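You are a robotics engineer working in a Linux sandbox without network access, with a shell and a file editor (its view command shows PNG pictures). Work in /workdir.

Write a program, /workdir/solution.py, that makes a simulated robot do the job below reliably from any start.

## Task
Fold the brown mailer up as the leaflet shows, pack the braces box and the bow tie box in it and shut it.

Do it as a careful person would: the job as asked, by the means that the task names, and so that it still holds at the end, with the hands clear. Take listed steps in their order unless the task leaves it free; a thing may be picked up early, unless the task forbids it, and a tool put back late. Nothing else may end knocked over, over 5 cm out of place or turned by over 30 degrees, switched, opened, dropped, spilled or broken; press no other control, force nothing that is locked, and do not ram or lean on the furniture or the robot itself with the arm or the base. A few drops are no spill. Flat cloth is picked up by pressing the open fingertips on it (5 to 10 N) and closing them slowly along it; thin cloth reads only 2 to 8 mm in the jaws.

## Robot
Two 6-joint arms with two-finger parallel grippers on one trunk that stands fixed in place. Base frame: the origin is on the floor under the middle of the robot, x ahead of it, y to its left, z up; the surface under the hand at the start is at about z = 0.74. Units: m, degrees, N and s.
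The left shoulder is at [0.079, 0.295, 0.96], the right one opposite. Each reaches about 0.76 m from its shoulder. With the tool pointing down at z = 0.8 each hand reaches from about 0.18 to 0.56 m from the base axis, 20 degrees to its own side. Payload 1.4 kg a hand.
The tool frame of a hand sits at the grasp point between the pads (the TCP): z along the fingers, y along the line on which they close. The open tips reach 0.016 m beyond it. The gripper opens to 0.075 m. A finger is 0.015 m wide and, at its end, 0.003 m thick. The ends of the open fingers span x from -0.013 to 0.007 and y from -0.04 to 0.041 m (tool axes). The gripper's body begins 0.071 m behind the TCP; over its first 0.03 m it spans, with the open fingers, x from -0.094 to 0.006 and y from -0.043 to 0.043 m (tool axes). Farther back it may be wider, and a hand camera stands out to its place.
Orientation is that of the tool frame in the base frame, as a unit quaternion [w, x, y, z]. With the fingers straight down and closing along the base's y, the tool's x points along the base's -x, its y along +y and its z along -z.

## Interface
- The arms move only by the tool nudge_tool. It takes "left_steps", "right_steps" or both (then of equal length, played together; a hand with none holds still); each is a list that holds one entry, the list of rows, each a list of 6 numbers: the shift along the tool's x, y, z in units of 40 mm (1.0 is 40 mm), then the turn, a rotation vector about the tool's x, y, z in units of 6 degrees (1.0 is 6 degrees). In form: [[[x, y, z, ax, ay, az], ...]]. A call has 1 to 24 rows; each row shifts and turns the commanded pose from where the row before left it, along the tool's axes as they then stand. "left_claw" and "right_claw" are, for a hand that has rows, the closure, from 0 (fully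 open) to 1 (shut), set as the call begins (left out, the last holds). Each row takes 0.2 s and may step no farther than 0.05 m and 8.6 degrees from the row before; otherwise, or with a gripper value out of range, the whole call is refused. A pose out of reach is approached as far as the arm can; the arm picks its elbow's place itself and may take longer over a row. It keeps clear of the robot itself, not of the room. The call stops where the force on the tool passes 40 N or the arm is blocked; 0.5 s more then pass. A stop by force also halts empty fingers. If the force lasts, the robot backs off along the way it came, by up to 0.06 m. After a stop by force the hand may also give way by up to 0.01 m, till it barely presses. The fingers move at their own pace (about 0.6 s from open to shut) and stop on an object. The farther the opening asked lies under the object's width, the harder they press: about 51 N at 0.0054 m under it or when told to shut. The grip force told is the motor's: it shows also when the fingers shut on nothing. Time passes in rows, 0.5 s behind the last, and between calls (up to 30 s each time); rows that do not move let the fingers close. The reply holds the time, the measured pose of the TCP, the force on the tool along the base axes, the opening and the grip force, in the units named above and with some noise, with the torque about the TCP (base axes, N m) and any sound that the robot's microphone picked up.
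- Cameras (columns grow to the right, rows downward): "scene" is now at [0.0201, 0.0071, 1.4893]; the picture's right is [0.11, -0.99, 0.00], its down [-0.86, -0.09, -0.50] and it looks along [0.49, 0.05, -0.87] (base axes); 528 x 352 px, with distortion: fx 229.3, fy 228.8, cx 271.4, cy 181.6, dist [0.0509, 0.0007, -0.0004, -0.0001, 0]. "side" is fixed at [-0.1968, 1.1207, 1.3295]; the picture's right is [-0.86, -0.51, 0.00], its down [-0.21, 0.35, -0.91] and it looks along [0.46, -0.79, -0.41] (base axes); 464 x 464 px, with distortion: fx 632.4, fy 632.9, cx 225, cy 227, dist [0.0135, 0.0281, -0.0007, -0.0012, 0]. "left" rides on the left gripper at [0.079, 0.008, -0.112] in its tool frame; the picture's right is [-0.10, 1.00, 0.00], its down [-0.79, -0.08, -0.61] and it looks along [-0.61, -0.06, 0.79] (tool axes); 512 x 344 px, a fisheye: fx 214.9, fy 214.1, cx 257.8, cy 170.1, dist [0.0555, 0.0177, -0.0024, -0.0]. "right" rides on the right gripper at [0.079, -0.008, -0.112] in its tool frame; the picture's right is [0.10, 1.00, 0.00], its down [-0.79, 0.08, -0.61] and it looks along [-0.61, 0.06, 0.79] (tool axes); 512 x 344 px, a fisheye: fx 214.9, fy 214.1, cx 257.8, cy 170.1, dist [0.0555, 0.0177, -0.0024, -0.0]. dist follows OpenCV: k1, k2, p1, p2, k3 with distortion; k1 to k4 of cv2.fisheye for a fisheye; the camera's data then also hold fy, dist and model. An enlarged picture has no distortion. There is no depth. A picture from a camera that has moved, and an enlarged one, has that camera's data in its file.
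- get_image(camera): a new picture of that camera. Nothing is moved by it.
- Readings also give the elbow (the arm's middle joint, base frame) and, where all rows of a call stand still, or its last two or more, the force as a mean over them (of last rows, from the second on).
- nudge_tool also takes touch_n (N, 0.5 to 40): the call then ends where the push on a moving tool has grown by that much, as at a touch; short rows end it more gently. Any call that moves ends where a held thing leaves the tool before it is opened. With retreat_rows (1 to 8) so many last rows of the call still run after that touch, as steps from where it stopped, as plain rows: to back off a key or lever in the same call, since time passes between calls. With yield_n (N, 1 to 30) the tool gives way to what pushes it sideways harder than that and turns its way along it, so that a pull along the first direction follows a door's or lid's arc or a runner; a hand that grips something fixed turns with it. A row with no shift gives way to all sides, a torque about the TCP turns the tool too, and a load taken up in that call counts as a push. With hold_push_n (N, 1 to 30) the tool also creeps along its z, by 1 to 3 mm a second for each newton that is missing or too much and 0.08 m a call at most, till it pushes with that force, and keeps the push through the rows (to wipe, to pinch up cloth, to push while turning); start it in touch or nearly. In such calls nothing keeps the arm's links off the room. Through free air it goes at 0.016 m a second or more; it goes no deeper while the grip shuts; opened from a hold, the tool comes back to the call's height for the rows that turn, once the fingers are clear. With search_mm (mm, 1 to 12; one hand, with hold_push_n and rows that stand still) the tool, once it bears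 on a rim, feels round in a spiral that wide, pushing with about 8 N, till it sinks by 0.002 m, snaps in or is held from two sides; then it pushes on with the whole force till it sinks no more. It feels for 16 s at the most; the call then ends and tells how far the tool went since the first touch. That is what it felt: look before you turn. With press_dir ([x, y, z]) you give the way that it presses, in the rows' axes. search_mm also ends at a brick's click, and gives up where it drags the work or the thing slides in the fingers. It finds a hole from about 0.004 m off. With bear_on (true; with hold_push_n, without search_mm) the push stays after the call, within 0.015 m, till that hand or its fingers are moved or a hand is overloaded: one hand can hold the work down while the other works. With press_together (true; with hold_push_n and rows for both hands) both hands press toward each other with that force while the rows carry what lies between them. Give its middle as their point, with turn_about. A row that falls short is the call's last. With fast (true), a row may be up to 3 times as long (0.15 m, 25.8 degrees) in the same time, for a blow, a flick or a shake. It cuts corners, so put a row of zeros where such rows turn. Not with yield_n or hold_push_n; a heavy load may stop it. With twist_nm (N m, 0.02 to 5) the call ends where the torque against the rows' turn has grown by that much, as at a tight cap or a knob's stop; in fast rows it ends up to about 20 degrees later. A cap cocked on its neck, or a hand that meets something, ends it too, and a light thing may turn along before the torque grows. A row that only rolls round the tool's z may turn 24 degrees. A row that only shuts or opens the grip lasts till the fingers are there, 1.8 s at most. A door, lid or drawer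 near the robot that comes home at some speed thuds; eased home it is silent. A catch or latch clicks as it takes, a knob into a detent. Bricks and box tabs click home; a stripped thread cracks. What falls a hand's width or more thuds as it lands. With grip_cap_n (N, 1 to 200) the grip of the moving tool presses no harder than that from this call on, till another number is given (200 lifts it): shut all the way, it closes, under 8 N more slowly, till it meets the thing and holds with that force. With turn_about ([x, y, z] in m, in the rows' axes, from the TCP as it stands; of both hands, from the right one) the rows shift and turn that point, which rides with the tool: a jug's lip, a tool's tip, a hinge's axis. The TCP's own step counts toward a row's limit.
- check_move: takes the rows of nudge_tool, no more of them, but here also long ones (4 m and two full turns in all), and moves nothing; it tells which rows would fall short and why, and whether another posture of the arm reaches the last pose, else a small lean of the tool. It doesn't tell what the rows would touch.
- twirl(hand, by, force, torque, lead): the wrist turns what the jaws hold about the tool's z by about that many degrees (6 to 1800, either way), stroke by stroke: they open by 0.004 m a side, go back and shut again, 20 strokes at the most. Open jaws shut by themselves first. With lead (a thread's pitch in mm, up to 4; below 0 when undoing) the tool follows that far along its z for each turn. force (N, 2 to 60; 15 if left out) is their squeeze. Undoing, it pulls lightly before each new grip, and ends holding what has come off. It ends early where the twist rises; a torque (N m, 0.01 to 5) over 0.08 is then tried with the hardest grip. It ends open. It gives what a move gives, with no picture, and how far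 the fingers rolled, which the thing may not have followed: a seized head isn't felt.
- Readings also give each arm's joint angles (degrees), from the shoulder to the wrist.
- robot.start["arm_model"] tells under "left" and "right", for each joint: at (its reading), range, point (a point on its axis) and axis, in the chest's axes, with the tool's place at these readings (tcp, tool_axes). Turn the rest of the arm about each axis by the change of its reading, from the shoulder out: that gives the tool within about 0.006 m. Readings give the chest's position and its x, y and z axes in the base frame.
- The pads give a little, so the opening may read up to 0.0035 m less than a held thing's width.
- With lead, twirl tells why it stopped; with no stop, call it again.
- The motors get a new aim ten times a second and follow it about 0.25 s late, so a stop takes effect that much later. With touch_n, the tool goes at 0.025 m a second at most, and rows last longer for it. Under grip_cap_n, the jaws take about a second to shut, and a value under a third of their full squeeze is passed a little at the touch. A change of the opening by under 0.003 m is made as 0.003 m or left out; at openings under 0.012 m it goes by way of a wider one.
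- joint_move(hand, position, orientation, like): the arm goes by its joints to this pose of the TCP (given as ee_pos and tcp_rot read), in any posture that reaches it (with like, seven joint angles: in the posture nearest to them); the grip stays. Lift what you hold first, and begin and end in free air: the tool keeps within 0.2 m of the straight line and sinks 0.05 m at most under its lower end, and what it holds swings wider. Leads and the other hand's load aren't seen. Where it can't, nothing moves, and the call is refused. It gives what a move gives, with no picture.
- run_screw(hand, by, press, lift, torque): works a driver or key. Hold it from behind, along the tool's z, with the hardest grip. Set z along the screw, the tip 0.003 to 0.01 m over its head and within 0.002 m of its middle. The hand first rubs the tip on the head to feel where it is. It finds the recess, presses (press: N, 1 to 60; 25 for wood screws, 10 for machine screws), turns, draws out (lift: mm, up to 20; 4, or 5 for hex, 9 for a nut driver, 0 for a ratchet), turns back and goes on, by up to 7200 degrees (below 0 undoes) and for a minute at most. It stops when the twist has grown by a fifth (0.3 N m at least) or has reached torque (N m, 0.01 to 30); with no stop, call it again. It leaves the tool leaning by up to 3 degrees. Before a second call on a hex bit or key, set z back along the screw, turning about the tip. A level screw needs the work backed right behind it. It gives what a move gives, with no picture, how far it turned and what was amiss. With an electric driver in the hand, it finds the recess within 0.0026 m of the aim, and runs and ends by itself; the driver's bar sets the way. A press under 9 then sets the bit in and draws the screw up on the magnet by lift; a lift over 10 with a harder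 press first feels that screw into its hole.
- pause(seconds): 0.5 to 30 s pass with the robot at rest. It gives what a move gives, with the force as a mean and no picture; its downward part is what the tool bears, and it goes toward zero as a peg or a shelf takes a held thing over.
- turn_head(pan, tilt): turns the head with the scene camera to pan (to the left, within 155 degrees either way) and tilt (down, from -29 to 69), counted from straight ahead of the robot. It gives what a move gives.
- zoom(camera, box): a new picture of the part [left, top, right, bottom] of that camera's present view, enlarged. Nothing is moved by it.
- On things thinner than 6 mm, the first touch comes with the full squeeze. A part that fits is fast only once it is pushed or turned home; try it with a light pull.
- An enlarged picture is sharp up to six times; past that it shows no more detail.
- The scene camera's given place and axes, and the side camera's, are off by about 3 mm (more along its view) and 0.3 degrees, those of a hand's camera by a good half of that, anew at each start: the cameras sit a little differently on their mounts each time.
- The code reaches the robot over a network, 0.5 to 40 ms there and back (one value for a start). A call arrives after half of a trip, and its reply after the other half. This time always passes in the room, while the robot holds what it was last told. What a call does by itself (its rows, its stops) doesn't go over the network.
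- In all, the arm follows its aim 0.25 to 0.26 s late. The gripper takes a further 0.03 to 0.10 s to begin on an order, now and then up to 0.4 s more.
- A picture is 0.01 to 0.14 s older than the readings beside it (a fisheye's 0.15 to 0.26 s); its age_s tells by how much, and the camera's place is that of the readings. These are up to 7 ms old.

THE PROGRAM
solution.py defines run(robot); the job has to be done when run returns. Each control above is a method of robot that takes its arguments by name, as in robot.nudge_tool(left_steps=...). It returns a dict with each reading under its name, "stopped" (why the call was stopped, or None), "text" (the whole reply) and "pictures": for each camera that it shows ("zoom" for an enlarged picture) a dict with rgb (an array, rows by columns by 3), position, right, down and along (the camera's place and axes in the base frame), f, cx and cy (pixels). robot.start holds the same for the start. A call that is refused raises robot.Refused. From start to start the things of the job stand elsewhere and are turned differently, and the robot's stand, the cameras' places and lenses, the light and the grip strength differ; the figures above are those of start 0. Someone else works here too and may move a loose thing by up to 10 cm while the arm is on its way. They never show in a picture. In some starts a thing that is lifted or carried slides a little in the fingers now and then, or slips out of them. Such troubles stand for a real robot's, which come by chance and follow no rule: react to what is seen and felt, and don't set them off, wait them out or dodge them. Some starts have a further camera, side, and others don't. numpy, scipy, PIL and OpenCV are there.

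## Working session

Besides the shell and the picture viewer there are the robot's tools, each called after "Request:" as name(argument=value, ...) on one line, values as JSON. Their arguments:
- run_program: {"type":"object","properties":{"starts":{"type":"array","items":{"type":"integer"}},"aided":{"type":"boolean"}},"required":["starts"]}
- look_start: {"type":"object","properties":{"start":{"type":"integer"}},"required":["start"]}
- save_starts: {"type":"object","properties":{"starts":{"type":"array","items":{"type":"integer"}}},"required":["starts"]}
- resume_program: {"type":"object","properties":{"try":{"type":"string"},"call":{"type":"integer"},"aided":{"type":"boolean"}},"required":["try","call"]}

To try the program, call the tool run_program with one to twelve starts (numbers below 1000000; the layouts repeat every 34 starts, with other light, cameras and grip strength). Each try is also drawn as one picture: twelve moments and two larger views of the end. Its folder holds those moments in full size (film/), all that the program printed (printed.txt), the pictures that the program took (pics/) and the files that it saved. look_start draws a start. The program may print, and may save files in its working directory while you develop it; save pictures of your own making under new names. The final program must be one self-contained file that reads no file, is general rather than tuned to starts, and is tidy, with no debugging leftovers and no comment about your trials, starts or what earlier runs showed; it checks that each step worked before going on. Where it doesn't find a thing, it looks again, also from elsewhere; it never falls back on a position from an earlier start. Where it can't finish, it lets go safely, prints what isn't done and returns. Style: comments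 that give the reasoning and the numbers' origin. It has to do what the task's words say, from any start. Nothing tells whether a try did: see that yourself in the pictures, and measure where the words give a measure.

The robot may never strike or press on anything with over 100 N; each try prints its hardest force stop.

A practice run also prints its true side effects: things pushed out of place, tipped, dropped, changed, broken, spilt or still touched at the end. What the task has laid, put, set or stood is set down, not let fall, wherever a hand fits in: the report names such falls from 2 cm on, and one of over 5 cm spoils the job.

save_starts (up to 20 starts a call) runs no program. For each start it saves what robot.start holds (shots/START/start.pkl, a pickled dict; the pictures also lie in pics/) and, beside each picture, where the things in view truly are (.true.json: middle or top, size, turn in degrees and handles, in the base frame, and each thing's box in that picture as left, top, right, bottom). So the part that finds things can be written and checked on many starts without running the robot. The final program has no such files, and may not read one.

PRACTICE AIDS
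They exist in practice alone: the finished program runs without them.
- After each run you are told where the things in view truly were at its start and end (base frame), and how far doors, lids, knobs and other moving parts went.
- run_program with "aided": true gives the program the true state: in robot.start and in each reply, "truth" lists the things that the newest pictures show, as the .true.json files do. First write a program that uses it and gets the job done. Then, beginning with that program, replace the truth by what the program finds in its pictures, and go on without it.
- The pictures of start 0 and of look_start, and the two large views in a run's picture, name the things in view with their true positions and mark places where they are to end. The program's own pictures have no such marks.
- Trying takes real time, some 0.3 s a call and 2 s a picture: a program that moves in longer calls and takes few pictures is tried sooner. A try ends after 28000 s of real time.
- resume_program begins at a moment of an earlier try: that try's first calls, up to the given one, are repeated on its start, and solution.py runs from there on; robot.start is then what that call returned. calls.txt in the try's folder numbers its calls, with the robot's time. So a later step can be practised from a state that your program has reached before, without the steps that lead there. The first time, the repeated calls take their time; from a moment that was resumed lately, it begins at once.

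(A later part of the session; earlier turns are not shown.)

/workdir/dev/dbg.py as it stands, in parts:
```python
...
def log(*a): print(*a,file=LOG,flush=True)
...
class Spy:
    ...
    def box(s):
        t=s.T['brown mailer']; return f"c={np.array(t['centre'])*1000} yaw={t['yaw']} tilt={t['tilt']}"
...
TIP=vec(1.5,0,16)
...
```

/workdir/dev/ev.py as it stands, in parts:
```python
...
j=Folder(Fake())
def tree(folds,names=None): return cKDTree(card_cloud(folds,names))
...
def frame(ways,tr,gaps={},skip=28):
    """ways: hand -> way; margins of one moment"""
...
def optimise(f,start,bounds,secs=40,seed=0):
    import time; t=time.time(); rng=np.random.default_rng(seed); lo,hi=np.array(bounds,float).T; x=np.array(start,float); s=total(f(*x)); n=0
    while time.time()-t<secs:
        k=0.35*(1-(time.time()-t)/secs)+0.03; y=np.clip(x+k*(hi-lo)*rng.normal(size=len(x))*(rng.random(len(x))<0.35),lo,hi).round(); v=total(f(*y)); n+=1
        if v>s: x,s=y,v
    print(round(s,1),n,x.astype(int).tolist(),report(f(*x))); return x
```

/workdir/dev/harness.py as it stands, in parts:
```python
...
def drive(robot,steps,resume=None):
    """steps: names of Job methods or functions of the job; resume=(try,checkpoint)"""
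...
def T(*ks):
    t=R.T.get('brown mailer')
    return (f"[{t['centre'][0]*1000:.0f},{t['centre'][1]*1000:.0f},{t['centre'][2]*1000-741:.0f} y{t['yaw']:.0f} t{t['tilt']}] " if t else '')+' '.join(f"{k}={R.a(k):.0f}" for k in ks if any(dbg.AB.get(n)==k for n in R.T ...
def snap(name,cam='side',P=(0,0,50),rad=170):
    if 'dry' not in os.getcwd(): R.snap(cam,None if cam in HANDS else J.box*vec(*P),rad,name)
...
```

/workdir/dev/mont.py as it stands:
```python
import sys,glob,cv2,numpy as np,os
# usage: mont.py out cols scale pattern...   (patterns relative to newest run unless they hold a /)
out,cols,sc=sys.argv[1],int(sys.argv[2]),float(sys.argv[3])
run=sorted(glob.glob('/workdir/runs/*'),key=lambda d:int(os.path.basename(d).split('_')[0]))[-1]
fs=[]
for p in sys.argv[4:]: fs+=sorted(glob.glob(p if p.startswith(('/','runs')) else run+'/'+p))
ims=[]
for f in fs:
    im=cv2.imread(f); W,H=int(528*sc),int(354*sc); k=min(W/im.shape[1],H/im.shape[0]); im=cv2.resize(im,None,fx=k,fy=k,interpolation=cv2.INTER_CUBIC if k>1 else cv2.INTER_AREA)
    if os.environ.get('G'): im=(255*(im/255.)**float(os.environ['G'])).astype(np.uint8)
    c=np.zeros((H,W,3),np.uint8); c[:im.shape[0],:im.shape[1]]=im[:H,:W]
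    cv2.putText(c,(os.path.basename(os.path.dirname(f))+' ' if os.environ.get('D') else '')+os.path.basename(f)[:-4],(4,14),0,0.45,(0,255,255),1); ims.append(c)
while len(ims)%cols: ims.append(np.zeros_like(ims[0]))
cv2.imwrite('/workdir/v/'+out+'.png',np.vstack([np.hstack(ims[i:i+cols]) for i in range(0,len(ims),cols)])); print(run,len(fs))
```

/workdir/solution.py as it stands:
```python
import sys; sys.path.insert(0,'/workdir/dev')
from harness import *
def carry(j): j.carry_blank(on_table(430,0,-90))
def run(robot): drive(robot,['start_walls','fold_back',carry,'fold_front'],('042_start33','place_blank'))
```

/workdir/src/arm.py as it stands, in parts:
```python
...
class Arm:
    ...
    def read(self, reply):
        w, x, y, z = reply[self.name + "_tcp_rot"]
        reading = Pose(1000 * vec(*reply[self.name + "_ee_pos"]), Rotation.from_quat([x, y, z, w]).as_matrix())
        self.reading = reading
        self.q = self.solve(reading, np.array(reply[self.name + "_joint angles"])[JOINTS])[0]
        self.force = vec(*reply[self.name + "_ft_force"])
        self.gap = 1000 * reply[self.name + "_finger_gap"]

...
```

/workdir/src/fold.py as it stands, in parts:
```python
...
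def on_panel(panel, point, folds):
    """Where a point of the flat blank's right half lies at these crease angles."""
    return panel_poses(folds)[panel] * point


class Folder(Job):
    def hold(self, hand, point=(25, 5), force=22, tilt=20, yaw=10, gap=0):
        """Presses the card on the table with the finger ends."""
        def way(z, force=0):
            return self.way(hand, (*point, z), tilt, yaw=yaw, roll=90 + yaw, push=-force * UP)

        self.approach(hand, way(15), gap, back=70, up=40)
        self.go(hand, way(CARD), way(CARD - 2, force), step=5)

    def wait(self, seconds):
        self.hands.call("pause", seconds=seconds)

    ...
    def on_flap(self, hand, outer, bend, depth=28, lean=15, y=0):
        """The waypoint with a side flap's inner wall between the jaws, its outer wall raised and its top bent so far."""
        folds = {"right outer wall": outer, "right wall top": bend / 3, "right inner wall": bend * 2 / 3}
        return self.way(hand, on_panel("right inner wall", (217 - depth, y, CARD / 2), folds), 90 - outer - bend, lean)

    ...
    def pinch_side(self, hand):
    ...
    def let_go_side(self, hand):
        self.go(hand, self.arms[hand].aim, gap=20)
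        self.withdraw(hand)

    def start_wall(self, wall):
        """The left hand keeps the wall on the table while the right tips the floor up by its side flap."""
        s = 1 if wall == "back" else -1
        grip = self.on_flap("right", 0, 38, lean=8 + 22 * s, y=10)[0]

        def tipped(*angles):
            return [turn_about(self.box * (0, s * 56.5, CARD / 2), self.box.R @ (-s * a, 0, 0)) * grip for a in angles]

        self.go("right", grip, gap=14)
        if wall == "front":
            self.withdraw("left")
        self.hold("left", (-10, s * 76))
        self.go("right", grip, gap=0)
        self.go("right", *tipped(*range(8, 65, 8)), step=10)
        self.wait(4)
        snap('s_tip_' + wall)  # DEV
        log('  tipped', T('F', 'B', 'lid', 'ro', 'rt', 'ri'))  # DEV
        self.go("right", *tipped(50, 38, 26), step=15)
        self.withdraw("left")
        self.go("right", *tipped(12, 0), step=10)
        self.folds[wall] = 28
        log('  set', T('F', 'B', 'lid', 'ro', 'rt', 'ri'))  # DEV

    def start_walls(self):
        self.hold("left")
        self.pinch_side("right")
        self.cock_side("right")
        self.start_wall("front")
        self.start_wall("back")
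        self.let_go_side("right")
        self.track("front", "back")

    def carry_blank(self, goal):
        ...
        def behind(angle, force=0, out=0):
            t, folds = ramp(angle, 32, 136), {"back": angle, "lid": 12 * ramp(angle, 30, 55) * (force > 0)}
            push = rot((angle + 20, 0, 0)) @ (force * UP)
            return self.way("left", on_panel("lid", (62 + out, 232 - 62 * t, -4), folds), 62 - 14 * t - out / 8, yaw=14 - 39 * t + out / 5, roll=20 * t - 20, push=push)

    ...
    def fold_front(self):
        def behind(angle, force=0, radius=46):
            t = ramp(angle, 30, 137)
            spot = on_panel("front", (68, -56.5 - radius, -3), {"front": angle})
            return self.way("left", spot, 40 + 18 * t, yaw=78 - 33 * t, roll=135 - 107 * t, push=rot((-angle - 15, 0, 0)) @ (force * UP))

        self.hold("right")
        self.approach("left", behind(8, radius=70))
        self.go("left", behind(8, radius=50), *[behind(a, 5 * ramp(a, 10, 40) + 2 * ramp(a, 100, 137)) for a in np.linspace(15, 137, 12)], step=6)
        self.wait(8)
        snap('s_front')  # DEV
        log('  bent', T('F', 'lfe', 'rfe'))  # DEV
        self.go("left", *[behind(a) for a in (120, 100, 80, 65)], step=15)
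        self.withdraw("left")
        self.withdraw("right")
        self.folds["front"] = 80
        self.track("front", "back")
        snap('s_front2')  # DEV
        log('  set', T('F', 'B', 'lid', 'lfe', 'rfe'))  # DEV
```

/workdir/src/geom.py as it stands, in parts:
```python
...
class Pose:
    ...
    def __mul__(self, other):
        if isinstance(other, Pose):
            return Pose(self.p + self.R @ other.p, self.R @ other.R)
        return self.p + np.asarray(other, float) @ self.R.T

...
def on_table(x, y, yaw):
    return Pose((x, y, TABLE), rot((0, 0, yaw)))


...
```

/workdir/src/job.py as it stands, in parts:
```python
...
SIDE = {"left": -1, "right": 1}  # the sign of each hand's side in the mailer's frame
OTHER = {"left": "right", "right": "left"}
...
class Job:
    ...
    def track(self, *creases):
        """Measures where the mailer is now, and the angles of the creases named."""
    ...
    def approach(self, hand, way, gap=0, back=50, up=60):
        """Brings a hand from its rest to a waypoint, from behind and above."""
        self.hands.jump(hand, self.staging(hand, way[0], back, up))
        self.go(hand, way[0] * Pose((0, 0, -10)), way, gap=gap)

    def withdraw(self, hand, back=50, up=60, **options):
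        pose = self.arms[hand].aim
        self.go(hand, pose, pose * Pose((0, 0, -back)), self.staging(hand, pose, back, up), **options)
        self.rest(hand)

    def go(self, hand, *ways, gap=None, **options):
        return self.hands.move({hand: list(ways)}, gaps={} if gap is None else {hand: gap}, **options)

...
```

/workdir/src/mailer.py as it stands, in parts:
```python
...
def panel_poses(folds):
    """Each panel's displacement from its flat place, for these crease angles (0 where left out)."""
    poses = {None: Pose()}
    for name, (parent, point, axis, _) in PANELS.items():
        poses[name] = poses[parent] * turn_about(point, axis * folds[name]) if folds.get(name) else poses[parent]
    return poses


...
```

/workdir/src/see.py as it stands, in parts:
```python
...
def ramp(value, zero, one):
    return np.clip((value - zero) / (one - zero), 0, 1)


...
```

```bash
cd /workdir; python3 - <<'EOF'
s=open('src/fold.py').read()
s=s.replace('self.approach("left", behind(8, radius=70))','self.approach("left", behind(8, radius=62), back=20, up=80)')
s=s.replace('''for a in (120, 100, 80, 65)], step=15)
        self.withdraw("left")''','''for a in (120, 100, 80, 70)], step=15)
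        self.withdraw("left", back=10, up=80)''')
open('src/fold.py','w').write(s)
EOF
sed -i 's/on_table(430/on_table(440/' solution.py; python3 dev/dry.py 33
```

```text
dry ok
```

Request:
resume_program(try="042_start33", call=81, aided=true)

```text
start 33: the program ran to its end; ended at 178 s after 53 calls; force stops 1, the hardest at 40 N; side effects: wj mailer right side is still touched; picture: runs/048_start33/film.png
truly, at the start (base frame, m): brown mailer middle [0.35, -0.066, 0.741], turned -94.0 degrees; braces box middle [0.349, -0.449, 0.749], turned 81.0 degrees; brown mailer inside top [0.354, -0.066, 0.743], turned -94.0 degrees; bow tie box middle [0.418, 0.261, 0.749], turned -157.0 degrees; brown mailer right inner wall middle [0.336, -0.256, 0.741], turned to 0.0 degrees (shut 90.0, open 0.0); brown mailer left wall top middle [0.362, 0.092, 0.741], turned to 0.0 degrees (shut 90.0, open 0.0); brown mailer left outer wall middle [0.359, 0.058, 0.741], turned to -0.0 degrees (shut 90.0, open 0.0); brown mailer left front ear middle [0.273, 0.055, 0.741], turned to -0.0 degrees (shut 90.0, open 0.0); brown mailer right wall top middle [0.338, -0.223, 0.741], turned to 0.0 degrees (shut 90.0, open 0.0); brown mailer left inner wall middle [0.364, 0.125, 0.741], turned to 0.0 degrees (shut 90.0, open 0.0); brown mailer right outer wall middle [0.341, -0.189, 0.741], turned to -0.0 degrees (shut 90.0, open 0.0); brown mailer right back ear middle [0.427, -0.187, 0.741], turned to 0.0 degrees (shut 90.0, open 0.0); brown mailer left back ear middle [0.444, 0.042, 0.741], turned to 0.0 degrees (shut 90.0, open 0.0); brown mailer right front ear middle [0.256, -0.174, 0.741], turned to -0.0 degrees (shut 90.0, open 0.0); brown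 mailer front wall middle [0.263, -0.059, 0.741], turned to -0.0 degrees (shut 90.0, open 0.0); brown mailer back wall middle [0.437, -0.072, 0.741], turned to -0.0 degrees (shut 90.0, open 0.0)
truly, at the end (base frame, m): brown mailer middle [0.374, 0.003, 0.742], turned -91.0 degrees; braces box middle [0.349, -0.449, 0.749], turned 81.0 degrees; brown mailer inside top [0.378, 0.003, 0.743], turned -91.0 degrees; bow tie box middle [0.419, 0.371, 0.749], turned -179.0 degrees; brown mailer right wall top middle [0.371, -0.155, 0.742], turned to 1.3 degrees (shut 90.0, open 0.0); brown mailer right inner wall middle [0.37, -0.185, 0.755], turned to 24.6 degrees (shut 90.0, open 0.0); brown mailer right outer wall middle [0.372, -0.121, 0.741], turned to -0.0 degrees (shut 90.0, open 0.0); brown mailer left lid wing middle [0.538, 0.104, 0.791], turned to 0.1 degrees (shut 90.0, open 0.0); brown mailer right back ear middle [0.455, -0.113, 0.754], turned to 0.1 degrees (shut 90.0, open 0.0); brown mailer right front ear middle [0.289, -0.11, 0.754], turned to 0.0 degrees (shut 90.0, open 0.0); brown mailer left back ear middle [0.459, 0.116, 0.754], turned to 0.1 degrees (shut 90.0, open 0.0); brown mailer tuck flap middle [0.609, -0.002, 0.826], turned to -0.0 degrees (shut 90.0, open 0.0); brown mailer lid middle [0.535, 0.0, 0.791], turned to -0.1 degrees (shut 90.0, open 0.0); brown mailer right lid wing middle [0.534, -0.105, 0.791], turned to 0.1 degrees (shut 90.0, open 0.0); brown mailer back wall middle [0.458, 0.002, 0.755], turned to 25.4 degrees (shut 90.0, open 0.0); brown mailer front wall middle [0.291, 0.005, 0.755], turned to 26.2 degrees (shut 90.0, open 0.0)
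truly, parts that move: brown mailer right inner wall turns from 90 (shut) to 0 (open) degrees: 0 at the start, 0 to 54.4 on the way, 24.6 at the end; brown mailer left wall top turns from 90 (shut) to 0 (open) degrees: 0 at the start, -0.1 to 0 on the way, -0 at the end; brown mailer left outer wall turns from 90 (shut) to 0 (open) degrees: -0 at the start, -0 to 3.8 on the way, 0.4 at the end; brown mailer left front ear turns from 90 (shut) to 0 (open) degrees: -0 at the start, -0 to 0.1 on the way, 0 at the end; brown mailer right wall top turns from 90 (shut) to 0 (open) degrees: 0 at the start, -0.2 to 14.5 on the way, 1.3 at the end; brown mailer left inner wall turns from 90 (shut) to 0 (open) degrees: 0 at the start, 0 to 0 on the way, 0 at the end; brown mailer right outer wall turns from 90 (shut) to 0 (open) degrees: -0 at the start, -0.2 to 10.7 on the way, -0 at the end; brown mailer right back ear turns from 90 (shut) to 0 (open) degrees: 0 at the start, -2.6 to 0.2 on the way, 0.1 at the end
```

```bash
cd /workdir; dev/L; G=0.7 python3 dev/mont.py m 3 0.9 's_*.png'
```

```text
  lifted [215.6   0.   -2.2] [375,-1,0 y-89 t0] ro=6 rt=5 ri=4 lo=0 lt=-0 li=0
  lifted [216.5   0.   -2.2] [375,-1,0 y-89 t0] ro=6 rt=5 ri=5 lo=0 lt=-0 li=0
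  pinched 2.1 [376,-1,0 y-89 t0] ro=8 rt=13 ri=14 lo=0 lt=-0 li=0
  cocked [376,-1,0 y-89 t0] ro=1 rt=14 ri=54 lo=0 lt=-0 li=0
  tipped [345,-1,51 y-89 t62] F=62 B=-0 lid=-0 ro=1 rt=3 ri=35
  set [377,-1,1 y-89 t0] F=26 B=0 lid=0 ro=2 rt=3 ri=33
  tipped [403,1,52 y-91 t61] F=26 B=61 lid=0 ro=7 rt=4 ri=30
  set [375,3,1 y-91 t1] F=26 B=25 lid=0 ro=-0 rt=3 ri=35
  track [394.   -2.2 -91.7  69.5  -4.4] [380,1,25 y-91 t25] 
== start_walls call 129 t 170
   >> 134 stopped in row 5 (left hand): the force on the tool passed its limit at 40 N (the readings are from after the stop); the commanded pose is now the measured one ['stopped in row 5 (left hand): the force on the t
STOPPED fold_back the left hand cannot reach there [  5. 100.  17.  33.  33.  53.] 13.3 ['fold_back:120', 'go:145']
/workdir/runs/048_start33 2
```

View /workdir/v/m.png

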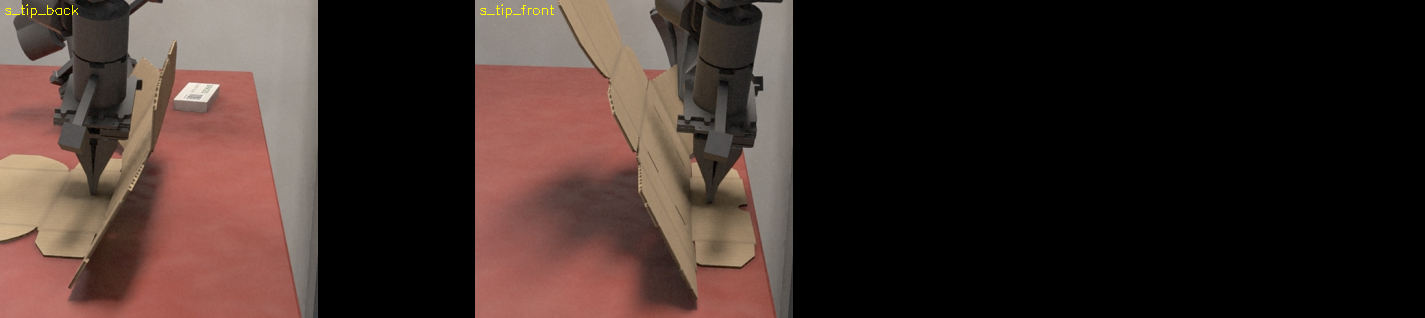

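```bash
cd /workdir; python3 - <<'EOF'
s=open('src/fold.py').read()
s=s.replace('''        self.go(hand, self.arms[hand].aim, gap=20)
''','''        self.go(hand, self.on_flap(hand, 0, 30))
        self.go(hand, self.on_flap(hand, 0, 30), gap=24)
''')
s=s.replace('''        self.let_go_side("right")
        self.track("front", "back")
''','''        self.let_go_side("right")
        log('  free', T('F', 'B'))  # DEV
''')
s=s.replace('''        self.go("right", *tipped(12, 0), step=10)
        self.folds[wall] = 28''','''        self.go("right", *tipped(12, 0), step=10)
        self.folds[wall] = 26''')
s=s.replace('''        self.go(hand, self.on_flap(hand, 0, 30))
        self.go(hand, self.on_flap(hand, 0, 30), gap=24)
''','''        self.go(hand, self.arms[hand].aim, gap=10)
        self.go(hand, self.on_flap(hand, 0, 30))
        self.go(hand, self.on_flap(hand, 0, 30), gap=24)
''')
open('src/fold.py','w').write(s)
EOF
python3 dev/dry.py 33
```

```text
dry ok
```

Request:
resume_program(try="042_start33", call=81, aided=true)

```text
start 33: the program ran to its end; ended at 259 s after 92 calls; force stops 0; side effects: none; picture: runs/049_start33/film.png
truly, at the start (base frame, m): brown mailer middle [0.35, -0.066, 0.741], turned -94.0 degrees; braces box middle [0.349, -0.449, 0.749], turned 81.0 degrees; brown mailer inside top [0.354, -0.066, 0.743], turned -94.0 degrees; bow tie box middle [0.418, 0.261, 0.749], turned -157.0 degrees; brown mailer right inner wall middle [0.336, -0.256, 0.741], turned to 0.0 degrees (shut 90.0, open 0.0); brown mailer left wall top middle [0.362, 0.092, 0.741], turned to 0.0 degrees (shut 90.0, open 0.0); brown mailer left outer wall middle [0.359, 0.058, 0.741], turned to -0.0 degrees (shut 90.0, open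 0.0); brown mailer left front ear middle [0.273, 0.055, 0.741], turned to -0.0 degrees (shut 90.0, open 0.0); brown mailer right wall top middle [0.338, -0.223, 0.741], turned to 0.0 degrees (shut 90.0, open 0.0); brown mailer left inner wall middle [0.364, 0.125, 0.741], turned to 0.0 degrees (shut 90.0, open 0.0); brown mailer right outer wall middle [0.341, -0.189, 0.741], turned to -0.0 degrees (shut 90.0, open 0.0); brown mailer right back ear middle [0.427, -0.187, 0.741], turned to 0.0 degrees (shut 90.0, open 0.0); brown mailer left back ear middle [0.444, 0.042, 0.741], turned to 0.0 degrees (shut 90.0, open 0.0); brown mailer right front ear middle [0.256, -0.174, 0.741], turned to -0.0 degrees (shut 90.0, open 0.0); brown mailer front wall middle [0.263, -0.059, 0.741], turned to -0.0 degrees (shut 90.0, open 0.0); brown mailer back wall middle [0.437, -0.072, 0.741], turned to -0.0 degrees (shut 90.0, open 0.0)
truly, at the end (base frame, m): brown mailer middle [0.439, 0.011, 0.741], turned -91.0 degrees; braces box middle [0.349, -0.449, 0.749], turned 81.0 degrees; brown mailer inside top [0.443, 0.011, 0.743], turned -91.0 degrees; bow tie box middle [0.419, 0.371, 0.749], turned -179.0 degrees; brown mailer left inner wall middle [0.442, 0.202, 0.742], turned to 0.0 degrees (shut 90.0, open 0.0); brown mailer right inner wall middle [0.437, -0.177, 0.756], turned to 27.4 degrees (shut 90.0, open 0.0); brown mailer left front ear middle [0.378, 0.126, 0.77], turned to -1.4 degrees (shut 90.0, open 0.0); brown mailer left wall top middle [0.441, 0.169, 0.742], turned to -0.0 degrees (shut 90.0, open 0.0); brown mailer right front ear middle [0.375, -0.103, 0.77], turned to -1.4 degrees (shut 90.0, open 0.0); brown mailer right wall top middle [0.437, -0.147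, 0.742], turned to 1.1 degrees (shut 90.0, open 0.0); brown mailer left lid wing middle [0.521, 0.114, 0.856], turned to 0.0 degrees (shut 90.0, open 0.0); brown mailer left outer wall middle [0.441, 0.135, 0.742], turned to 0.0 degrees (shut 90.0, open 0.0); brown mailer right lid wing middle [0.522, -0.095, 0.855], turned to -8.0 degrees (shut 90.0, open 0.0); brown mailer right outer wall middle [0.438, -0.113, 0.742], turned to 0.1 degrees (shut 90.0, open 0.0)
truly, parts that move: brown mailer right inner wall turns from 90 (shut) to 0 (open) degrees: 0 at the start, 0 to 55.4 on the way, 27.4 at the end; brown mailer left wall top turns from 90 (shut) to 0 (open) degrees: 0 at the start, -0.1 to 0 on the way, -0 at the end; brown mailer left outer wall turns from 90 (shut) to 0 (open) degrees: -0 at the start, -0 to 3.8 on the way, 0 at the end; brown mailer left front ear turns from 90 (shut) to 0 (open) degrees: -0 at the start, -1.4 to 0.1 on the way, -1.4 at the end; brown mailer right wall top turns from 90 (shut) to 0 (open) degrees: 0 at the start, -0.1 to 14.3 on the way, 1.1 at the end; brown mailer left inner wall turns from 90 (shut) to 0 (open) degrees: 0 at the start, 0 to 0 on the way, 0 at the end; brown mailer right outer wall turns from 90 (shut) to 0 (open) degrees: -0 at the start, -0.1 to 10.3 on the way, 0.1 at the end; brown mailer right back ear turns from 90 (shut) to 0 (open) degrees: 0 at the start, -4.6 to 0.1 on the way, -1 at the end
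```

```bash
cd /workdir; dev/L | tail -n +8; G=0.7 python3 dev/mont.py m 3 0.9 's_[bf]*.png'
```

```text
  set [374,2,2 y-91 t1] F=26 B=25 lid=0 ro=-0 rt=3 ri=35
  free [373,3,0 y-92 t0] F=26 B=26
== start_walls call 130 t 171
  bent [373,3,1 y-92 t0] B=80 lid=10 lw=0 rw=-10 rbe=-5 ro=-0
  track [374.6  -2.7 -96.1  80.6] [368,1,0 y-95 t0] 
  set [368,1,0 y-95 t0] F=26 B=79 lid=1 lw=0 rw=-8 rbe=-1
== fold_back call 145 t 208
  pinched 2.1 [369,8,2 y-95 t1] ro=2 rt=2 ri=30 lo=0 lt=-0 li=0
  track [445.    6.7 -90.4] [437,11,0 y-90 t0] 
== carry call 157 t 224
  bent [439,11,0 y-91 t0] F=135 lfe=-1 rfe=-1
  track [449.7   6.5 -90.9  88.2  80.5] [439,11,0 y-91 t0] 
  set [439,11,0 y-91 t0] F=80 B=78 lid=1 lfe=-1 rfe=-1
== fold_front call 173 t 258
/workdir/runs/049_start33 3
```

View /workdir/v/m.png

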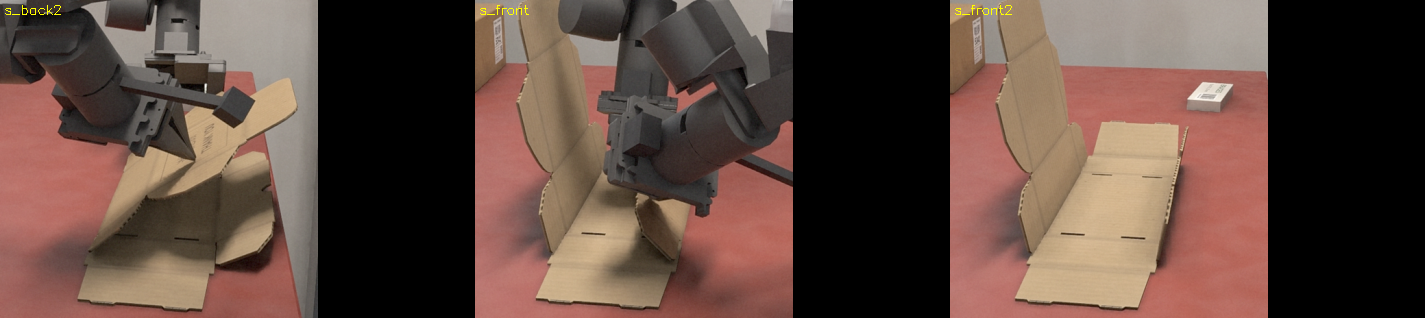

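```bash
cd /workdir; cat > dev/a.py <<'EOF'
from ev import *
w=sys.argv[1]; s=1 if w=='back' else -1
j.box=on_table(440,0,-90)
A=((-8,0),(30,.25),(65,.5),(100,.75),(135,1)); name=f'right {w} ear'
FO=lambda a:{'front':80,'back':80,'right inner wall':27,'left inner wall':27,name:a}
TR={a:tree(FO(max(a,0))) for a,_ in A}
def f(hx,hy,ht,hyaw,rho,h,t0,y0,r0,t1,y1,r1):
    hw=j.way('left',(hx,hy,3),ht,yaw=hyaw,roll=90+hyaw)
    return [frame({'left':hw,'right':j.way('right',on_panel(name,(89.8+rho,s*(56.5+h),-4),FO(a)),t0+(t1-t0)*t,yaw=y0+(y1-y0)*t,roll=r0+(r1-r0)*t)},TR[a],skip=22) for a,t in A]
B=[(15,35),(-5,5),(15,40),(0,30),(30,38),(28,38),(20,62),(-40,70),(-70,170),(20,62),(-40,70),(-70,170)]
optimise(f,(25,0,25,10,34,34,45,-15*s,0,45,10,0),B,40)
optimise(f,(25,0,25,10,34,34,45,-15*s,140,45,10,90),B,40)
EOF
OMP_NUM_THREADS=1 python3 dev/a.py front > /tmp/o1 & OMP_NUM_THREADS=1 python3 dev/a.py back; wait; cat /tmp/o1
```

```text
18.9 1195 [35, 5, 21, 16, 38, 38, 34, -13, -70, 43, 31, -34] {'rcard': [12, 13, 16, 18, 19]}
14.6 1090 [26, 4, 27, 11, 38, 38, 45, 8, 123, 55, 11, 134] {'lcard': [19, 19, 19, 19, 19], 'rj': [20, 19, 21, 24, 27], 'rcard': [9, 11, 16, 21, 18]}
23.5 1236 [35, -3, 15, 15, 37, 38, 44, 53, 4, 62, 0, 12] {'rcard': [17, 18, 19, 19, 15]}
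23.2 1188 [24, -1, 18, 13, 38, 38, 44, 53, 4, 62, 2, 2] {'rcard': [18, 18, 19, 18, 15]}
```

```bash
cd /workdir; cat >> src/fold.py <<'EOF'

    def fold_ear(self, hand, wall):
        ear, s = f"right {wall} ear", 1 if wall == "back" else -1
        first, last = {"front": ((44, 53, 0), (58, 5, 5)), "back": ((36, -15, -65), (45, 28, -35))}[wall]

        def behind(angle, force=0):
            frame = panel_poses({wall: self.folds[wall] + 2 * force, ear: angle})[ear]
            tilt, yaw, roll = first + (vec(*last) - first) * ramp(angle, 0, 135)
            return self.way(hand, frame * (89.8 + 34, s * (56.5 + 34), -3), tilt, 0, yaw, roll, frame.R @ (force * UP))

        self.approach(hand, behind(-20), back=40, up=50)
        self.go(hand, *[behind(a, 3 * ramp(a, 0, 25)) for a in np.linspace(0, 138, 10)], step=8)
        self.wait(7)
        log('  bent', T(hand[0] + wall[0] + 'e', 'F', 'B'))  # DEV
        self.go(hand, *[behind(a) for a in (115, 90, 65)], step=12)
        self.withdraw(hand, back=40, up=50)
        self.folds[f"{hand} {wall} ear"] = 80
        log('  set', T(hand[0] + wall[0] + 'e', 'F', 'B'))  # DEV

    def fold_ears(self, hand):
        self.hold(OTHER[hand])
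        for wall in ("back", "front"):
            self.fold_ear(hand, wall)
        self.withdraw(OTHER[hand])
        self.track()
        snap('s_ears' + hand)  # DEV
EOF
cat > solution.py <<'EOF'
import sys; sys.path.insert(0,'/workdir/dev')
from harness import *
def fix(j): j.folds.update(front=80,back=79); j.track()
def run(robot): drive(robot,[fix,('fold_ears','right'),('fold_ears','left')],('049_start33','fold_front'))
EOF
python3 dev/dry.py 33
```

```text
run:4/fold_ears:174/fold_ear:162/approach:137/go:145 {'rjoint': 2}
JUMP out of range left [ 2. 80. 14. 99. 53. 44.]
STOPPED fold_ears_left the left hand cannot reach there [ 2. 80. 17. 95. 52. 45.] 2.3 ['fold_ears:174', 'fold_ear:162', 'approach:137', 'go:145']
dry ok
```

Request:
resume_program(try="049_start33", call=173, aided=true)

```text
start 33: the program ran to its end; ended at 316 s after 27 calls; force stops 0; side effects: wj mailer is still touched; picture: runs/050_start33/film.png
truly, at the start (base frame, m): brown mailer middle [0.35, -0.066, 0.741], turned -94.0 degrees; braces box middle [0.349, -0.449, 0.749], turned 81.0 degrees; brown mailer inside top [0.354, -0.066, 0.743], turned -94.0 degrees; bow tie box middle [0.418, 0.261, 0.749], turned -157.0 degrees; brown mailer right inner wall middle [0.336, -0.256, 0.741], turned to 0.0 degrees (shut 90.0, open 0.0); brown mailer left wall top middle [0.362, 0.092, 0.741], turned to 0.0 degrees (shut 90.0, open 0.0); brown mailer left outer wall middle [0.359, 0.058, 0.741], turned to -0.0 degrees (shut 90.0, open 0.0); brown mailer left front ear middle [0.273, 0.055, 0.741], turned to -0.0 degrees (shut 90.0, open 0.0); brown mailer right wall top middle [0.338, -0.223, 0.741], turned to 0.0 degrees (shut 90.0, open 0.0); brown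 mailer left inner wall middle [0.364, 0.125, 0.741], turned to 0.0 degrees (shut 90.0, open 0.0); brown mailer right outer wall middle [0.341, -0.189, 0.741], turned to -0.0 degrees (shut 90.0, open 0.0); brown mailer right back ear middle [0.427, -0.187, 0.741], turned to 0.0 degrees (shut 90.0, open 0.0); brown mailer left back ear middle [0.444, 0.042, 0.741], turned to 0.0 degrees (shut 90.0, open 0.0); brown mailer right front ear middle [0.256, -0.174, 0.741], turned to -0.0 degrees (shut 90.0, open 0.0); brown mailer front wall middle [0.263, -0.059, 0.741], turned to -0.0 degrees (shut 90.0, open 0.0); brown mailer back wall middle [0.437, -0.072, 0.741], turned to -0.0 degrees (shut 90.0, open 0.0)
truly, at the end (base frame, m): brown mailer middle [0.439, 0.011, 0.741], turned -91.0 degrees; braces box middle [0.349, -0.449, 0.749], turned 81.0 degrees; brown mailer inside top [0.443, 0.011, 0.743], turned -91.0 degrees; bow tie box middle [0.419, 0.371, 0.749], turned -179.0 degrees; brown mailer left lid wing middle [0.543, 0.114, 0.849], turned to 0.0 degrees (shut 90.0, open 0.0); brown mailer back wall middle [0.508, 0.01, 0.77], turned to 67.2 degrees (shut 90.0, open 0.0); brown mailer right back ear middle [0.484, -0.086, 0.778], turned to 75.2 degrees (shut 90.0, open 0.0); brown mailer front wall middle [0.373, 0.012, 0.77], turned to 69.8 degrees (shut 90.0, open 0.0); brown mailer right front ear middle [0.394, -0.085, 0.777], turned to 75.2 degrees (shut 90.0, open 0.0); brown mailer right outer wall middle [0.438, -0.113, 0.742], turned to 0.1 degrees (shut 90.0, open 0.0); brown mailer left back ear middle [0.509, 0.125, 0.768], turned to -0.9 degrees (shut 90.0, open 0.0); brown mailer right wall top middle [0.437, -0.147, 0.742], turned to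 1.1 degrees (shut 90.0, open 0.0); brown mailer lid middle [0.541, 0.009, 0.848], turned to -0.3 degrees (shut 90.0, open 0.0); brown mailer right lid wing middle [0.543, -0.095, 0.848], turned to -8.1 degrees (shut 90.0, open 0.0); brown mailer left wall top middle [0.442, 0.169, 0.742], turned to -0.0 degrees (shut 90.0, open 0.0); brown mailer right inner wall middle [0.437, -0.177, 0.756], turned to 27.3 degrees (shut 90.0, open 0.0)
truly, parts that move: brown mailer right inner wall turns from 90 (shut) to 0 (open) degrees: 0 at the start, 0 to 55.4 on the way, 27.3 at the end; brown mailer left wall top turns from 90 (shut) to 0 (open) degrees: 0 at the start, -0.1 to 0 on the way, -0 at the end; brown mailer left outer wall turns from 90 (shut) to 0 (open) degrees: -0 at the start, -0 to 3.8 on the way, 0 at the end; brown mailer left front ear turns from 90 (shut) to 0 (open) degrees: -0 at the start, -1.4 to 0.1 on the way, -1.3 at the end; brown mailer right wall top turns from 90 (shut) to 0 (open) degrees: 0 at the start, -0.1 to 14.3 on the way, 1.1 at the end; brown mailer left inner wall turns from 90 (shut) to 0 (open) degrees: 0 at the start, 0 to 0 on the way, 0 at the end; brown mailer right outer wall turns from 90 (shut) to 0 (open) degrees: -0 at the start, -0.1 to 10.3 on the way, 0.1 at the end; brown mailer right back ear turns from 90 (shut) to 0 (open) degrees: 0 at the start, -4.6 to 128.4 on the way, 75.2 at the end
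```

```bash
cd /workdir; dev/L; G=0.7 python3 dev/mont.py m 3 0.9 's_*.png'
```

```text
  track [447.7   6.8 -91.3] [439,11,0 y-91 t0] 
== fix call 174 t 259
  bent [439,11,0 y-91 t0] rbe=128 F=80 B=67
  set [439,11,0 y-91 t0] rbe=75 F=80 B=67
  bent [439,11,0 y-91 t0] rfe=128 F=70 B=67
  set [439,11,0 y-91 t0] rfe=75 F=70 B=67
  track [452.8   5.9 -91.5] [439,11,0 y-91 t0] 
== fold_ears_right call 196 t 308
STOPPED fold_ears_left the left hand cannot reach there [ 2. 72. 35. 85. 52. 45.] 43.2 ['fold_ears:174', 'fold_ear:162', 'approach:137', 'go:145']
/workdir/runs/050_start33 1
```

View /workdir/v/m.png

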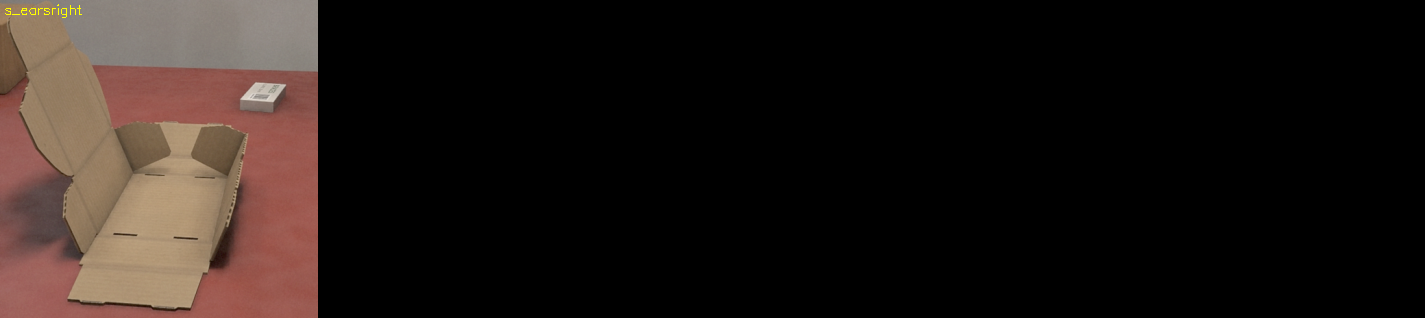

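```bash
cd /workdir; cat > solution.py <<'EOF'
import sys; sys.path.insert(0,'/workdir/dev')
from harness import *
def fix(j): j.folds.update(front=80,back=79); j.track()
def ang(k):
    R.get_image(camera='side') if 'dry' not in os.getcwd() else None
    return round(R.a(k)) if 'dry' not in os.getcwd() else 0
def test(j):
    j.hold('left'); hand='right'; wall='front'; ear='right front ear'; s=-1
    first,last=(44,53,0),(58,5,5)
    def behind(angle, force=0):
        frame = panel_poses({wall: j.folds[wall] + 2 * force, ear: angle})[ear]
        tilt, yaw, roll = first + (vec(*last) - first) * ramp(angle, 0, 135)
        return j.way(hand, frame * (89.8 + 34, s * (56.5 + 34), -3), tilt, 0, yaw, roll, frame.R @ (force * UP))
    j.approach(hand, behind(-20), back=40, up=50); o=[]
    for a in (0,20,40,60,80,100,115,130,138,138,115,90,65):
        j.go(hand,behind(a,3*ramp(a,0,25)*(len(o)<10)),step=8); o.append((a,ang('rfe'),round(R.a('F'))))
    log(o); j.withdraw(hand,40,50)
    def at(a,d): return j.way(hand,on_panel('front',(55,-104,d),{'front':a}),25,0,45,45)
    j.approach(hand,at(50,-4),back=40,up=50); o=[]
    for a in (70,85,50,95,50,105,50):
        j.go(hand,at(a,-4),step=8); j.wait(2); o.append((a,ang('F')))
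    log(o); j.withdraw(hand,40,50)
    j.approach(hand,at(110,8),back=40,up=50); o=[]
    for a in (75,110,65,110,55,110):
        j.go(hand,at(a,8),step=8); j.wait(2); o.append((a,ang('F')))
    log(o); j.withdraw(hand,40,50); j.withdraw('left')
def run(robot): drive(robot,[fix,test],('049_start33','fold_front'))
EOF
python3 dev/dry.py 33
```

```text
dry ok
```

Request:
resume_program(try="049_start33", call=173, aided=true)

```text
start 33: the program ran to its end; ended at 352 s after 83 calls; force stops 0; side effects: none; picture: runs/051_start33/film.png
truly, at the start (base frame, m): brown mailer middle [0.35, -0.066, 0.741], turned -94.0 degrees; braces box middle [0.349, -0.449, 0.749], turned 81.0 degrees; brown mailer inside top [0.354, -0.066, 0.743], turned -94.0 degrees; bow tie box middle [0.418, 0.261, 0.749], turned -157.0 degrees; brown mailer right inner wall middle [0.336, -0.256, 0.741], turned to 0.0 degrees (shut 90.0, open 0.0); brown mailer left wall top middle [0.362, 0.092, 0.741], turned to 0.0 degrees (shut 90.0, open 0.0); brown mailer left outer wall middle [0.359, 0.058, 0.741], turned to -0.0 degrees (shut 90.0, open 0.0); brown mailer left front ear middle [0.273, 0.055, 0.741], turned to -0.0 degrees (shut 90.0, open 0.0); brown mailer right wall top middle [0.338, -0.223, 0.741], turned to 0.0 degrees (shut 90.0, open 0.0); brown mailer left inner wall middle [0.364, 0.125, 0.741], turned to 0.0 degrees (shut 90.0, open 0.0); brown mailer right outer wall middle [0.341, -0.189, 0.741], turned to -0.0 degrees (shut 90.0, open 0.0); brown mailer right back ear middle [0.427, -0.187, 0.741], turned to 0.0 degrees (shut 90.0, open 0.0); brown mailer left back ear middle [0.444, 0.042, 0.741], turned to 0.0 degrees (shut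 90.0, open 0.0); brown mailer right front ear middle [0.256, -0.174, 0.741], turned to -0.0 degrees (shut 90.0, open 0.0); brown mailer front wall middle [0.263, -0.059, 0.741], turned to -0.0 degrees (shut 90.0, open 0.0); brown mailer back wall middle [0.437, -0.072, 0.741], turned to -0.0 degrees (shut 90.0, open 0.0)
truly, at the end (base frame, m): brown mailer middle [0.441, 0.01, 0.741], turned -90.0 degrees; braces box middle [0.349, -0.449, 0.749], turned 81.0 degrees; brown mailer inside top [0.445, 0.01, 0.743], turned -90.0 degrees; bow tie box middle [0.419, 0.371, 0.749], turned -179.0 degrees; brown mailer left inner wall middle [0.442, 0.202, 0.742], turned to 0.0 degrees (shut 90.0, open 0.0); brown mailer right inner wall middle [0.44, -0.177, 0.756], turned to 27.2 degrees (shut 90.0, open 0.0); brown mailer left front ear middle [0.371, 0.126, 0.767], turned to -1.3 degrees (shut 90.0, open 0.0); brown mailer left wall top middle [0.441, 0.168, 0.742], turned to -0.0 degrees (shut 90.0, open 0.0); brown mailer right wall top middle [0.44, -0.147, 0.742], turned to 1.0 degrees (shut 90.0, open 0.0); brown mailer left lid wing middle [0.522, 0.115, 0.855], turned to 0.0 degrees (shut 90.0, open 0.0); brown mailer right front ear middle [0.391, -0.089, 0.778], turned to 67.6 degrees (shut 90.0, open 0.0); brown mailer left outer wall middle [0.441, 0.134, 0.742], turned to 0.0 degrees (shut 90.0, open 0.0); brown mailer right lid wing middle [0.524, -0.094, 0.855], turned to -8.2 degrees (shut 90.0, open 0.0); brown mailer right outer wall middle [0.44, -0.114, 0.742], turned to 0.0 degrees (shut 90.0, open 0.0)
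truly, parts that move: brown mailer right inner wall turns from 90 (shut) to 0 (open) degrees: 0 at the start, 0 to 27.4 on the way, 27.2 at the end; brown mailer left wall top turns from 90 (shut) to 0 (open) degrees: 0 at the start, 0 to 0 on the way, -0 at the end; brown mailer left outer wall turns from 90 (shut) to 0 (open) degrees: -0 at the start, -0 to -0 on the way, 0 at the end; brown mailer left front ear turns from 90 (shut) to 0 (open) degrees: -0 at the start, -1.4 to -0 on the way, -1.3 at the end; brown mailer right wall top turns from 90 (shut) to 0 (open) degrees: 0 at the start, 0 to 1.1 on the way, 1 at the end; brown mailer left inner wall turns from 90 (shut) to 0 (open) degrees: 0 at the start, 0 to 0 on the way, 0 at the end; brown mailer right outer wall turns from 90 (shut) to 0 (open) degrees: -0 at the start, -0 to 0.1 on the way, 0 at the end; brown mailer right back ear turns from 90 (shut) to 0 (open) degrees: 0 at the start, -1 to 0 on the way, -0.9 at the end
```

```bash
cd /workdir; W=400 dev/L
```

```text
  track [447.5   6.7 -91.3] [439,11,0 y-91 t0] 
== fix call 174 t 259
[(0, 6, 80), (20, 24, 91), (40, 43, 91), (60, 59, 91), (80, 80, 85), (100, 96, 78), (115, 108, 74), (130, 122, 71), (138, 129, 69), (138, 129, 69), (115, 111, 69), (90, 90, 69), (65, 68, 69)]
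[(70, 70), (85, 89), (50, 80), (95, 93), (50, 80), (105, 93), (50, 80)]
[(75, 74), (110, 74), (65, 67), (110, 67), (55, 59), (110, 64)]
== test call 256 t 352
```

```bash
cd /workdir; cat > dev/a.py <<'EOF'
from ev import *
j.box=on_table(392,0,-90)
BASE={'front':80,'back':80,'right inner wall':27,'right front ear':75,'left front ear':75}
hw=j.way('left',(25,5,3),20,yaw=10,roll=100)
if sys.argv[1]=='a':
  A=((-20,0),(30,.25),(65,.5),(100,.75),(135,1)); name='right back ear'; FO=lambda a:{**BASE,name:a}; TR={a:tree(FO(max(a,0))) for a,_ in A}
  def f(t0,y0,r0,t1,y1,r1): return [frame({'left':hw,'right':j.way('right',on_panel(name,(89.8+34,56.5+34,-4),FO(a)),t0+(t1-t0)*t,yaw=y0+(y1-y0)*t,roll=r0+(r1-r0)*t)},TR[a],skip=22) for a,t in A]
  B=[(20,62),(-40,70),(-70,170)]*2
  optimise(f,(36,-15,-65,45,28,-35),B,20); optimise(f,(55,0,0,55,10,0),B,20)
  FO=lambda a:{**BASE,'back':a,'right back ear':75}; TR={a:tree(FO(a)) for a in (62,90)}
  def f(r,t,y,ro): return [frame({'right':j.way('right',on_panel('back',(72,56.5+r,-6),FO(a)),t,yaw=y,roll=ro)},TR[a],skip=30) for a in TR]
  B=[(30,45),(30,80),(-50,30),(-70,170)]
  optimise(f,(40,70,0,0),B,10); optimise(f,(40,50,-30,-60),B,10)
else:
  BASE.update({'right back ear':90,'right front ear':90,'left back ear':90,'left front ear':90,'left outer wall':90,'left wall top':90,'left inner wall':90})
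  K=[(50,30,(150,92),75),(90,30,(74,100),75),(90,90,(44,66),52),(90,135,(54,35),42),(90,180,(85,20),11)]
  TR=[tree({**BASE,'right outer wall':o,'right wall top':b/2,'right inner wall':b/2},[k for k in PANELS if k not in('right outer wall','right wall top','right inner wall','right back ear','right front ear')]) for o,b,_,_ in K]
  def f(hx,hy,ht,hyaw,hr,y,t,lean):
    hw=j.way('left',(hx,hy,3),ht,yaw=hyaw,roll=hr)
    return [frame({'left':hw,'right':j.way('right',(p[0],y,p[1]),t*(i<3),lean,finger=-g/2)},tr,{'right':g}) for i,((o,b,p,g),tr) in enumerate(zip(K,TR))]
  B=[(15,50),(-20,20),(10,45),(-10,60),(-60,170),(-25,5),(0,25),(0,35)]
  optimise(f,(30,5,25,10,100,-10,10,15),B,30); optimise(f,(30,5,25,10,0,-10,10,15),B,30)
EOF
OMP_NUM_THREADS=1 python3 dev/a.py b > /tmp/o1 & OMP_NUM_THREADS=1 python3 dev/a.py a; wait; cat /tmp/o1
```

```text
14.3 622 [39, -19, -17, 53, 28, -14] {'lcard': [15, 15, 15, 15, 15], 'rj': [19, 43, 42, 44, 46], 'rcard': [13, 10, 14, 19, 16]}
14.8 632 [48, -17, -10, 62, 30, -2] {'lcard': [15, 15, 15, 15, 15], 'rj': [17, 36, 34, 37, 39], 'rtab': [46, 47, 46, 44, 39], 'rcard': [14, 10, 15, 21, 17]}
10.3 1822 [39, 73, 8, 2] {'rj': [19, 19], 'rtab': [16, 24], 'rcard': [8, 9]}
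2.3 1867 [31, 30, -29, -56] {'rj': [11, 20], 'rcard': [1, 7]}
10.0 835 [38, 8, 25, 10, 100, -22, 25, 29] {'lcard': [13, 13, 13, 13, 13], 'rcard': [40, 40, 27, 21, 13], '_h': [70, 56, 35, 17, 34]}
14.1 817 [15, -20, 19, 42, 28, -11, 25, 35] {'lcard': [14, 14, 14, 14, 14], 'rcard': [40, 40, 32, 25, 16], '_h': [70, 68, 41, 25, 35]}
```

```bash
cd /workdir; python3 - <<'EOF'
s=open('src/fold.py').read()
a=s.index('    def fold_ear(')
s=s[:a]+'''    def fold_ear(self, hand, wall):
        ear, s = f"right {wall} ear", 1 if wall == "back" else -1
        first, last = {"front": ((44, 53, 0), (58, 5, 5)), "back": ((44, -17, -15), (56, 28, -10))}[wall]

        def behind(angle, force=0):
            frame = panel_poses({wall: self.folds[wall] + 2 * force, ear: angle})[ear]
            tilt, yaw, roll = first + (vec(*last) - first) * ramp(angle, 0, 135)
            return self.way(hand, frame * (89.8 + 33, s * (56.5 + 32), -3), tilt, 0, yaw, roll, frame.R @ (force * UP))

        self.approach(hand, behind(-20), back=40, up=50)
        self.go(hand, *[behind(a, 3.5 * ramp(a, 0, 25)) for a in np.linspace(0, 140, 10)], step=8)
        self.wait(7)
        log('  bent', T(hand[0] + wall[0] + 'e', 'F', 'B'))  # DEV
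        self.go(hand, *[behind(a) for a in (115, 90, 65)], step=12)
        self.withdraw(hand, back=40, up=50)
        self.folds[f"{hand} {wall} ear"], self.folds[wall] = 78, 70

    def straighten(self, hand, wall):
        """Pushing an ear past square has leant its wall outward, where the crease's friction keeps it."""
        s, stance = {"front": (-1, (44, 0, 55, 0)), "back": (1, (72, 0, 8, 0))}[wall]

        def behind(angle, out=0, force=0):
            frame = panel_poses({wall: angle})[wall]
            return self.way(hand, frame * (72 + out, s * (56.5 + 39), -5), *stance, frame.R @ (force * UP))

        self.approach(hand, behind(50, 25), back=25, up=40)
        self.go(hand, behind(50), behind(70, 0, 1), behind(90, 0, 3), step=6)
        log('  pushed', T('F', 'B'))  # DEV
        self.go(hand, behind(60), behind(60, 25), step=12)
        self.withdraw(hand, back=25, up=40)
        self.folds[wall] = 80

    def fold_ears(self, wall):
        for hand in HANDS:
            self.hold(OTHER[hand])
            self.fold_ear(hand, wall)
            if hand == "right":
                self.straighten(hand, wall)
            self.withdraw(OTHER[hand])
        self.track()
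        snap('s_ears' + wall)  # DEV
        log('  set', T('F', 'B', 'lfe', 'rfe', 'lbe', 'rbe', 'lw', 'rw'))  # DEV

    def raise_side(self, hand):
        self.hold(OTHER[hand], (40, 5))
        self.pinch_side(hand)
        self.go(hand, *[self.on_flap(hand, a, 27 - a / 5) for a in range(20, 93, 12)], step=10)
        self.wait(4)
        log('  raised', T(*[hand[0] + k for k in ('o', 't', 'i', 'fe', 'be')], 'F', 'B'))  # DEV
        self.go(hand, *[self.on_flap(hand, a, 15) for a in (75, 62, 50)], step=12)
        self.go(hand, self.on_flap(hand, 50, 15), gap=30)
        self.go(hand, self.on_flap(hand, 50, 15, depth=-25), step=15)

    def roll_side(self, hand):
        def over(outer, bend, radius, tilt, gap, off=0, force=0):
            frame = panel_poses({"right outer wall": outer, "right wall top": bend / 2, "right inner wall": bend / 2})["right inner wall"]
            return self.way(hand, frame * (161.1 + radius, -12, -off), tilt, 25, push=frame.R @ (force * UP), finger=-gap / 2)

        self.go(hand, over(50, 15, 82, 30, 62, 25), over(50, 15, 30, 35, 62, 16), gap=62)
        self.go(hand, *[over(o, b, 32, 35 - b / 7, 62, 3, 3) for o, b in ((55, 25), (72, 32), (90, 40), (90, 55), (90, 72))],
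                over(90, 90, 38, 20, 62, 0, 4), step=8)
        for bend in range(100, 181, 10):
            log('  roll', bend - 10, self.arms[hand].gap, T(*[hand[0] + k for k in ('o', 't', 'i', 'fe', 'be')], 'F', 'B'))  # DEV
            if bend in (100, 140, 180): snap('s_roll%s%d' % (hand, bend), P=(SIDE[hand] * 70, 0, 40), rad=90)  # DEV
            tilt = 20 * ramp(bend, 160, 90)
            gap = (96 - self.box.inv().__mul__(over(90, bend, 42, 0, 0)[0] * TIP)[0] * SIDE[hand]) / cos(tilt)
            self.go(hand, over(90, bend, 42, tilt, gap, 0, 3 * ramp(bend, 170, 100)), gap=gap, step=5)
        self.go(hand, self.arms[hand].aim, gap=0)
        log('  squeezed', self.arms[hand].gap, T(*[hand[0] + k for k in ('o', 't', 'i', 'fe', 'be')], 'F', 'B'))  # DEV
        self.wait(2)
        self.go(hand, self.arms[hand].aim, gap=30)
        self.withdraw(hand)
        self.withdraw(OTHER[hand])
        snap('s_side' + hand, P=(SIDE[hand] * 70, 0, 40), rad=90)  # DEV
        log('  set', T(*[hand[0] + k for k in ('o', 't', 'i', 'fe', 'be')], 'F', 'B'))  # DEV
'''
open('src/fold.py','w').write(s)
EOF
cat > solution.py <<'EOF'
import sys; sys.path.insert(0,'/workdir/dev')
from harness import *
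def fix(j): j.folds.update(front=80,back=79); j.track()
def carry(j): j.carry_blank(on_table(390,0,-90))
def run(robot): drive(robot,[fix,('fold_ears','front'),carry,('fold_ears','back'),('raise_side','right'),('roll_side','right')],('049_start33','fold_front'))
EOF
python3 dev/dry.py 33
```

```text
run:5/raise_side:199/go:145 {'hands': 17}
dry ok
```

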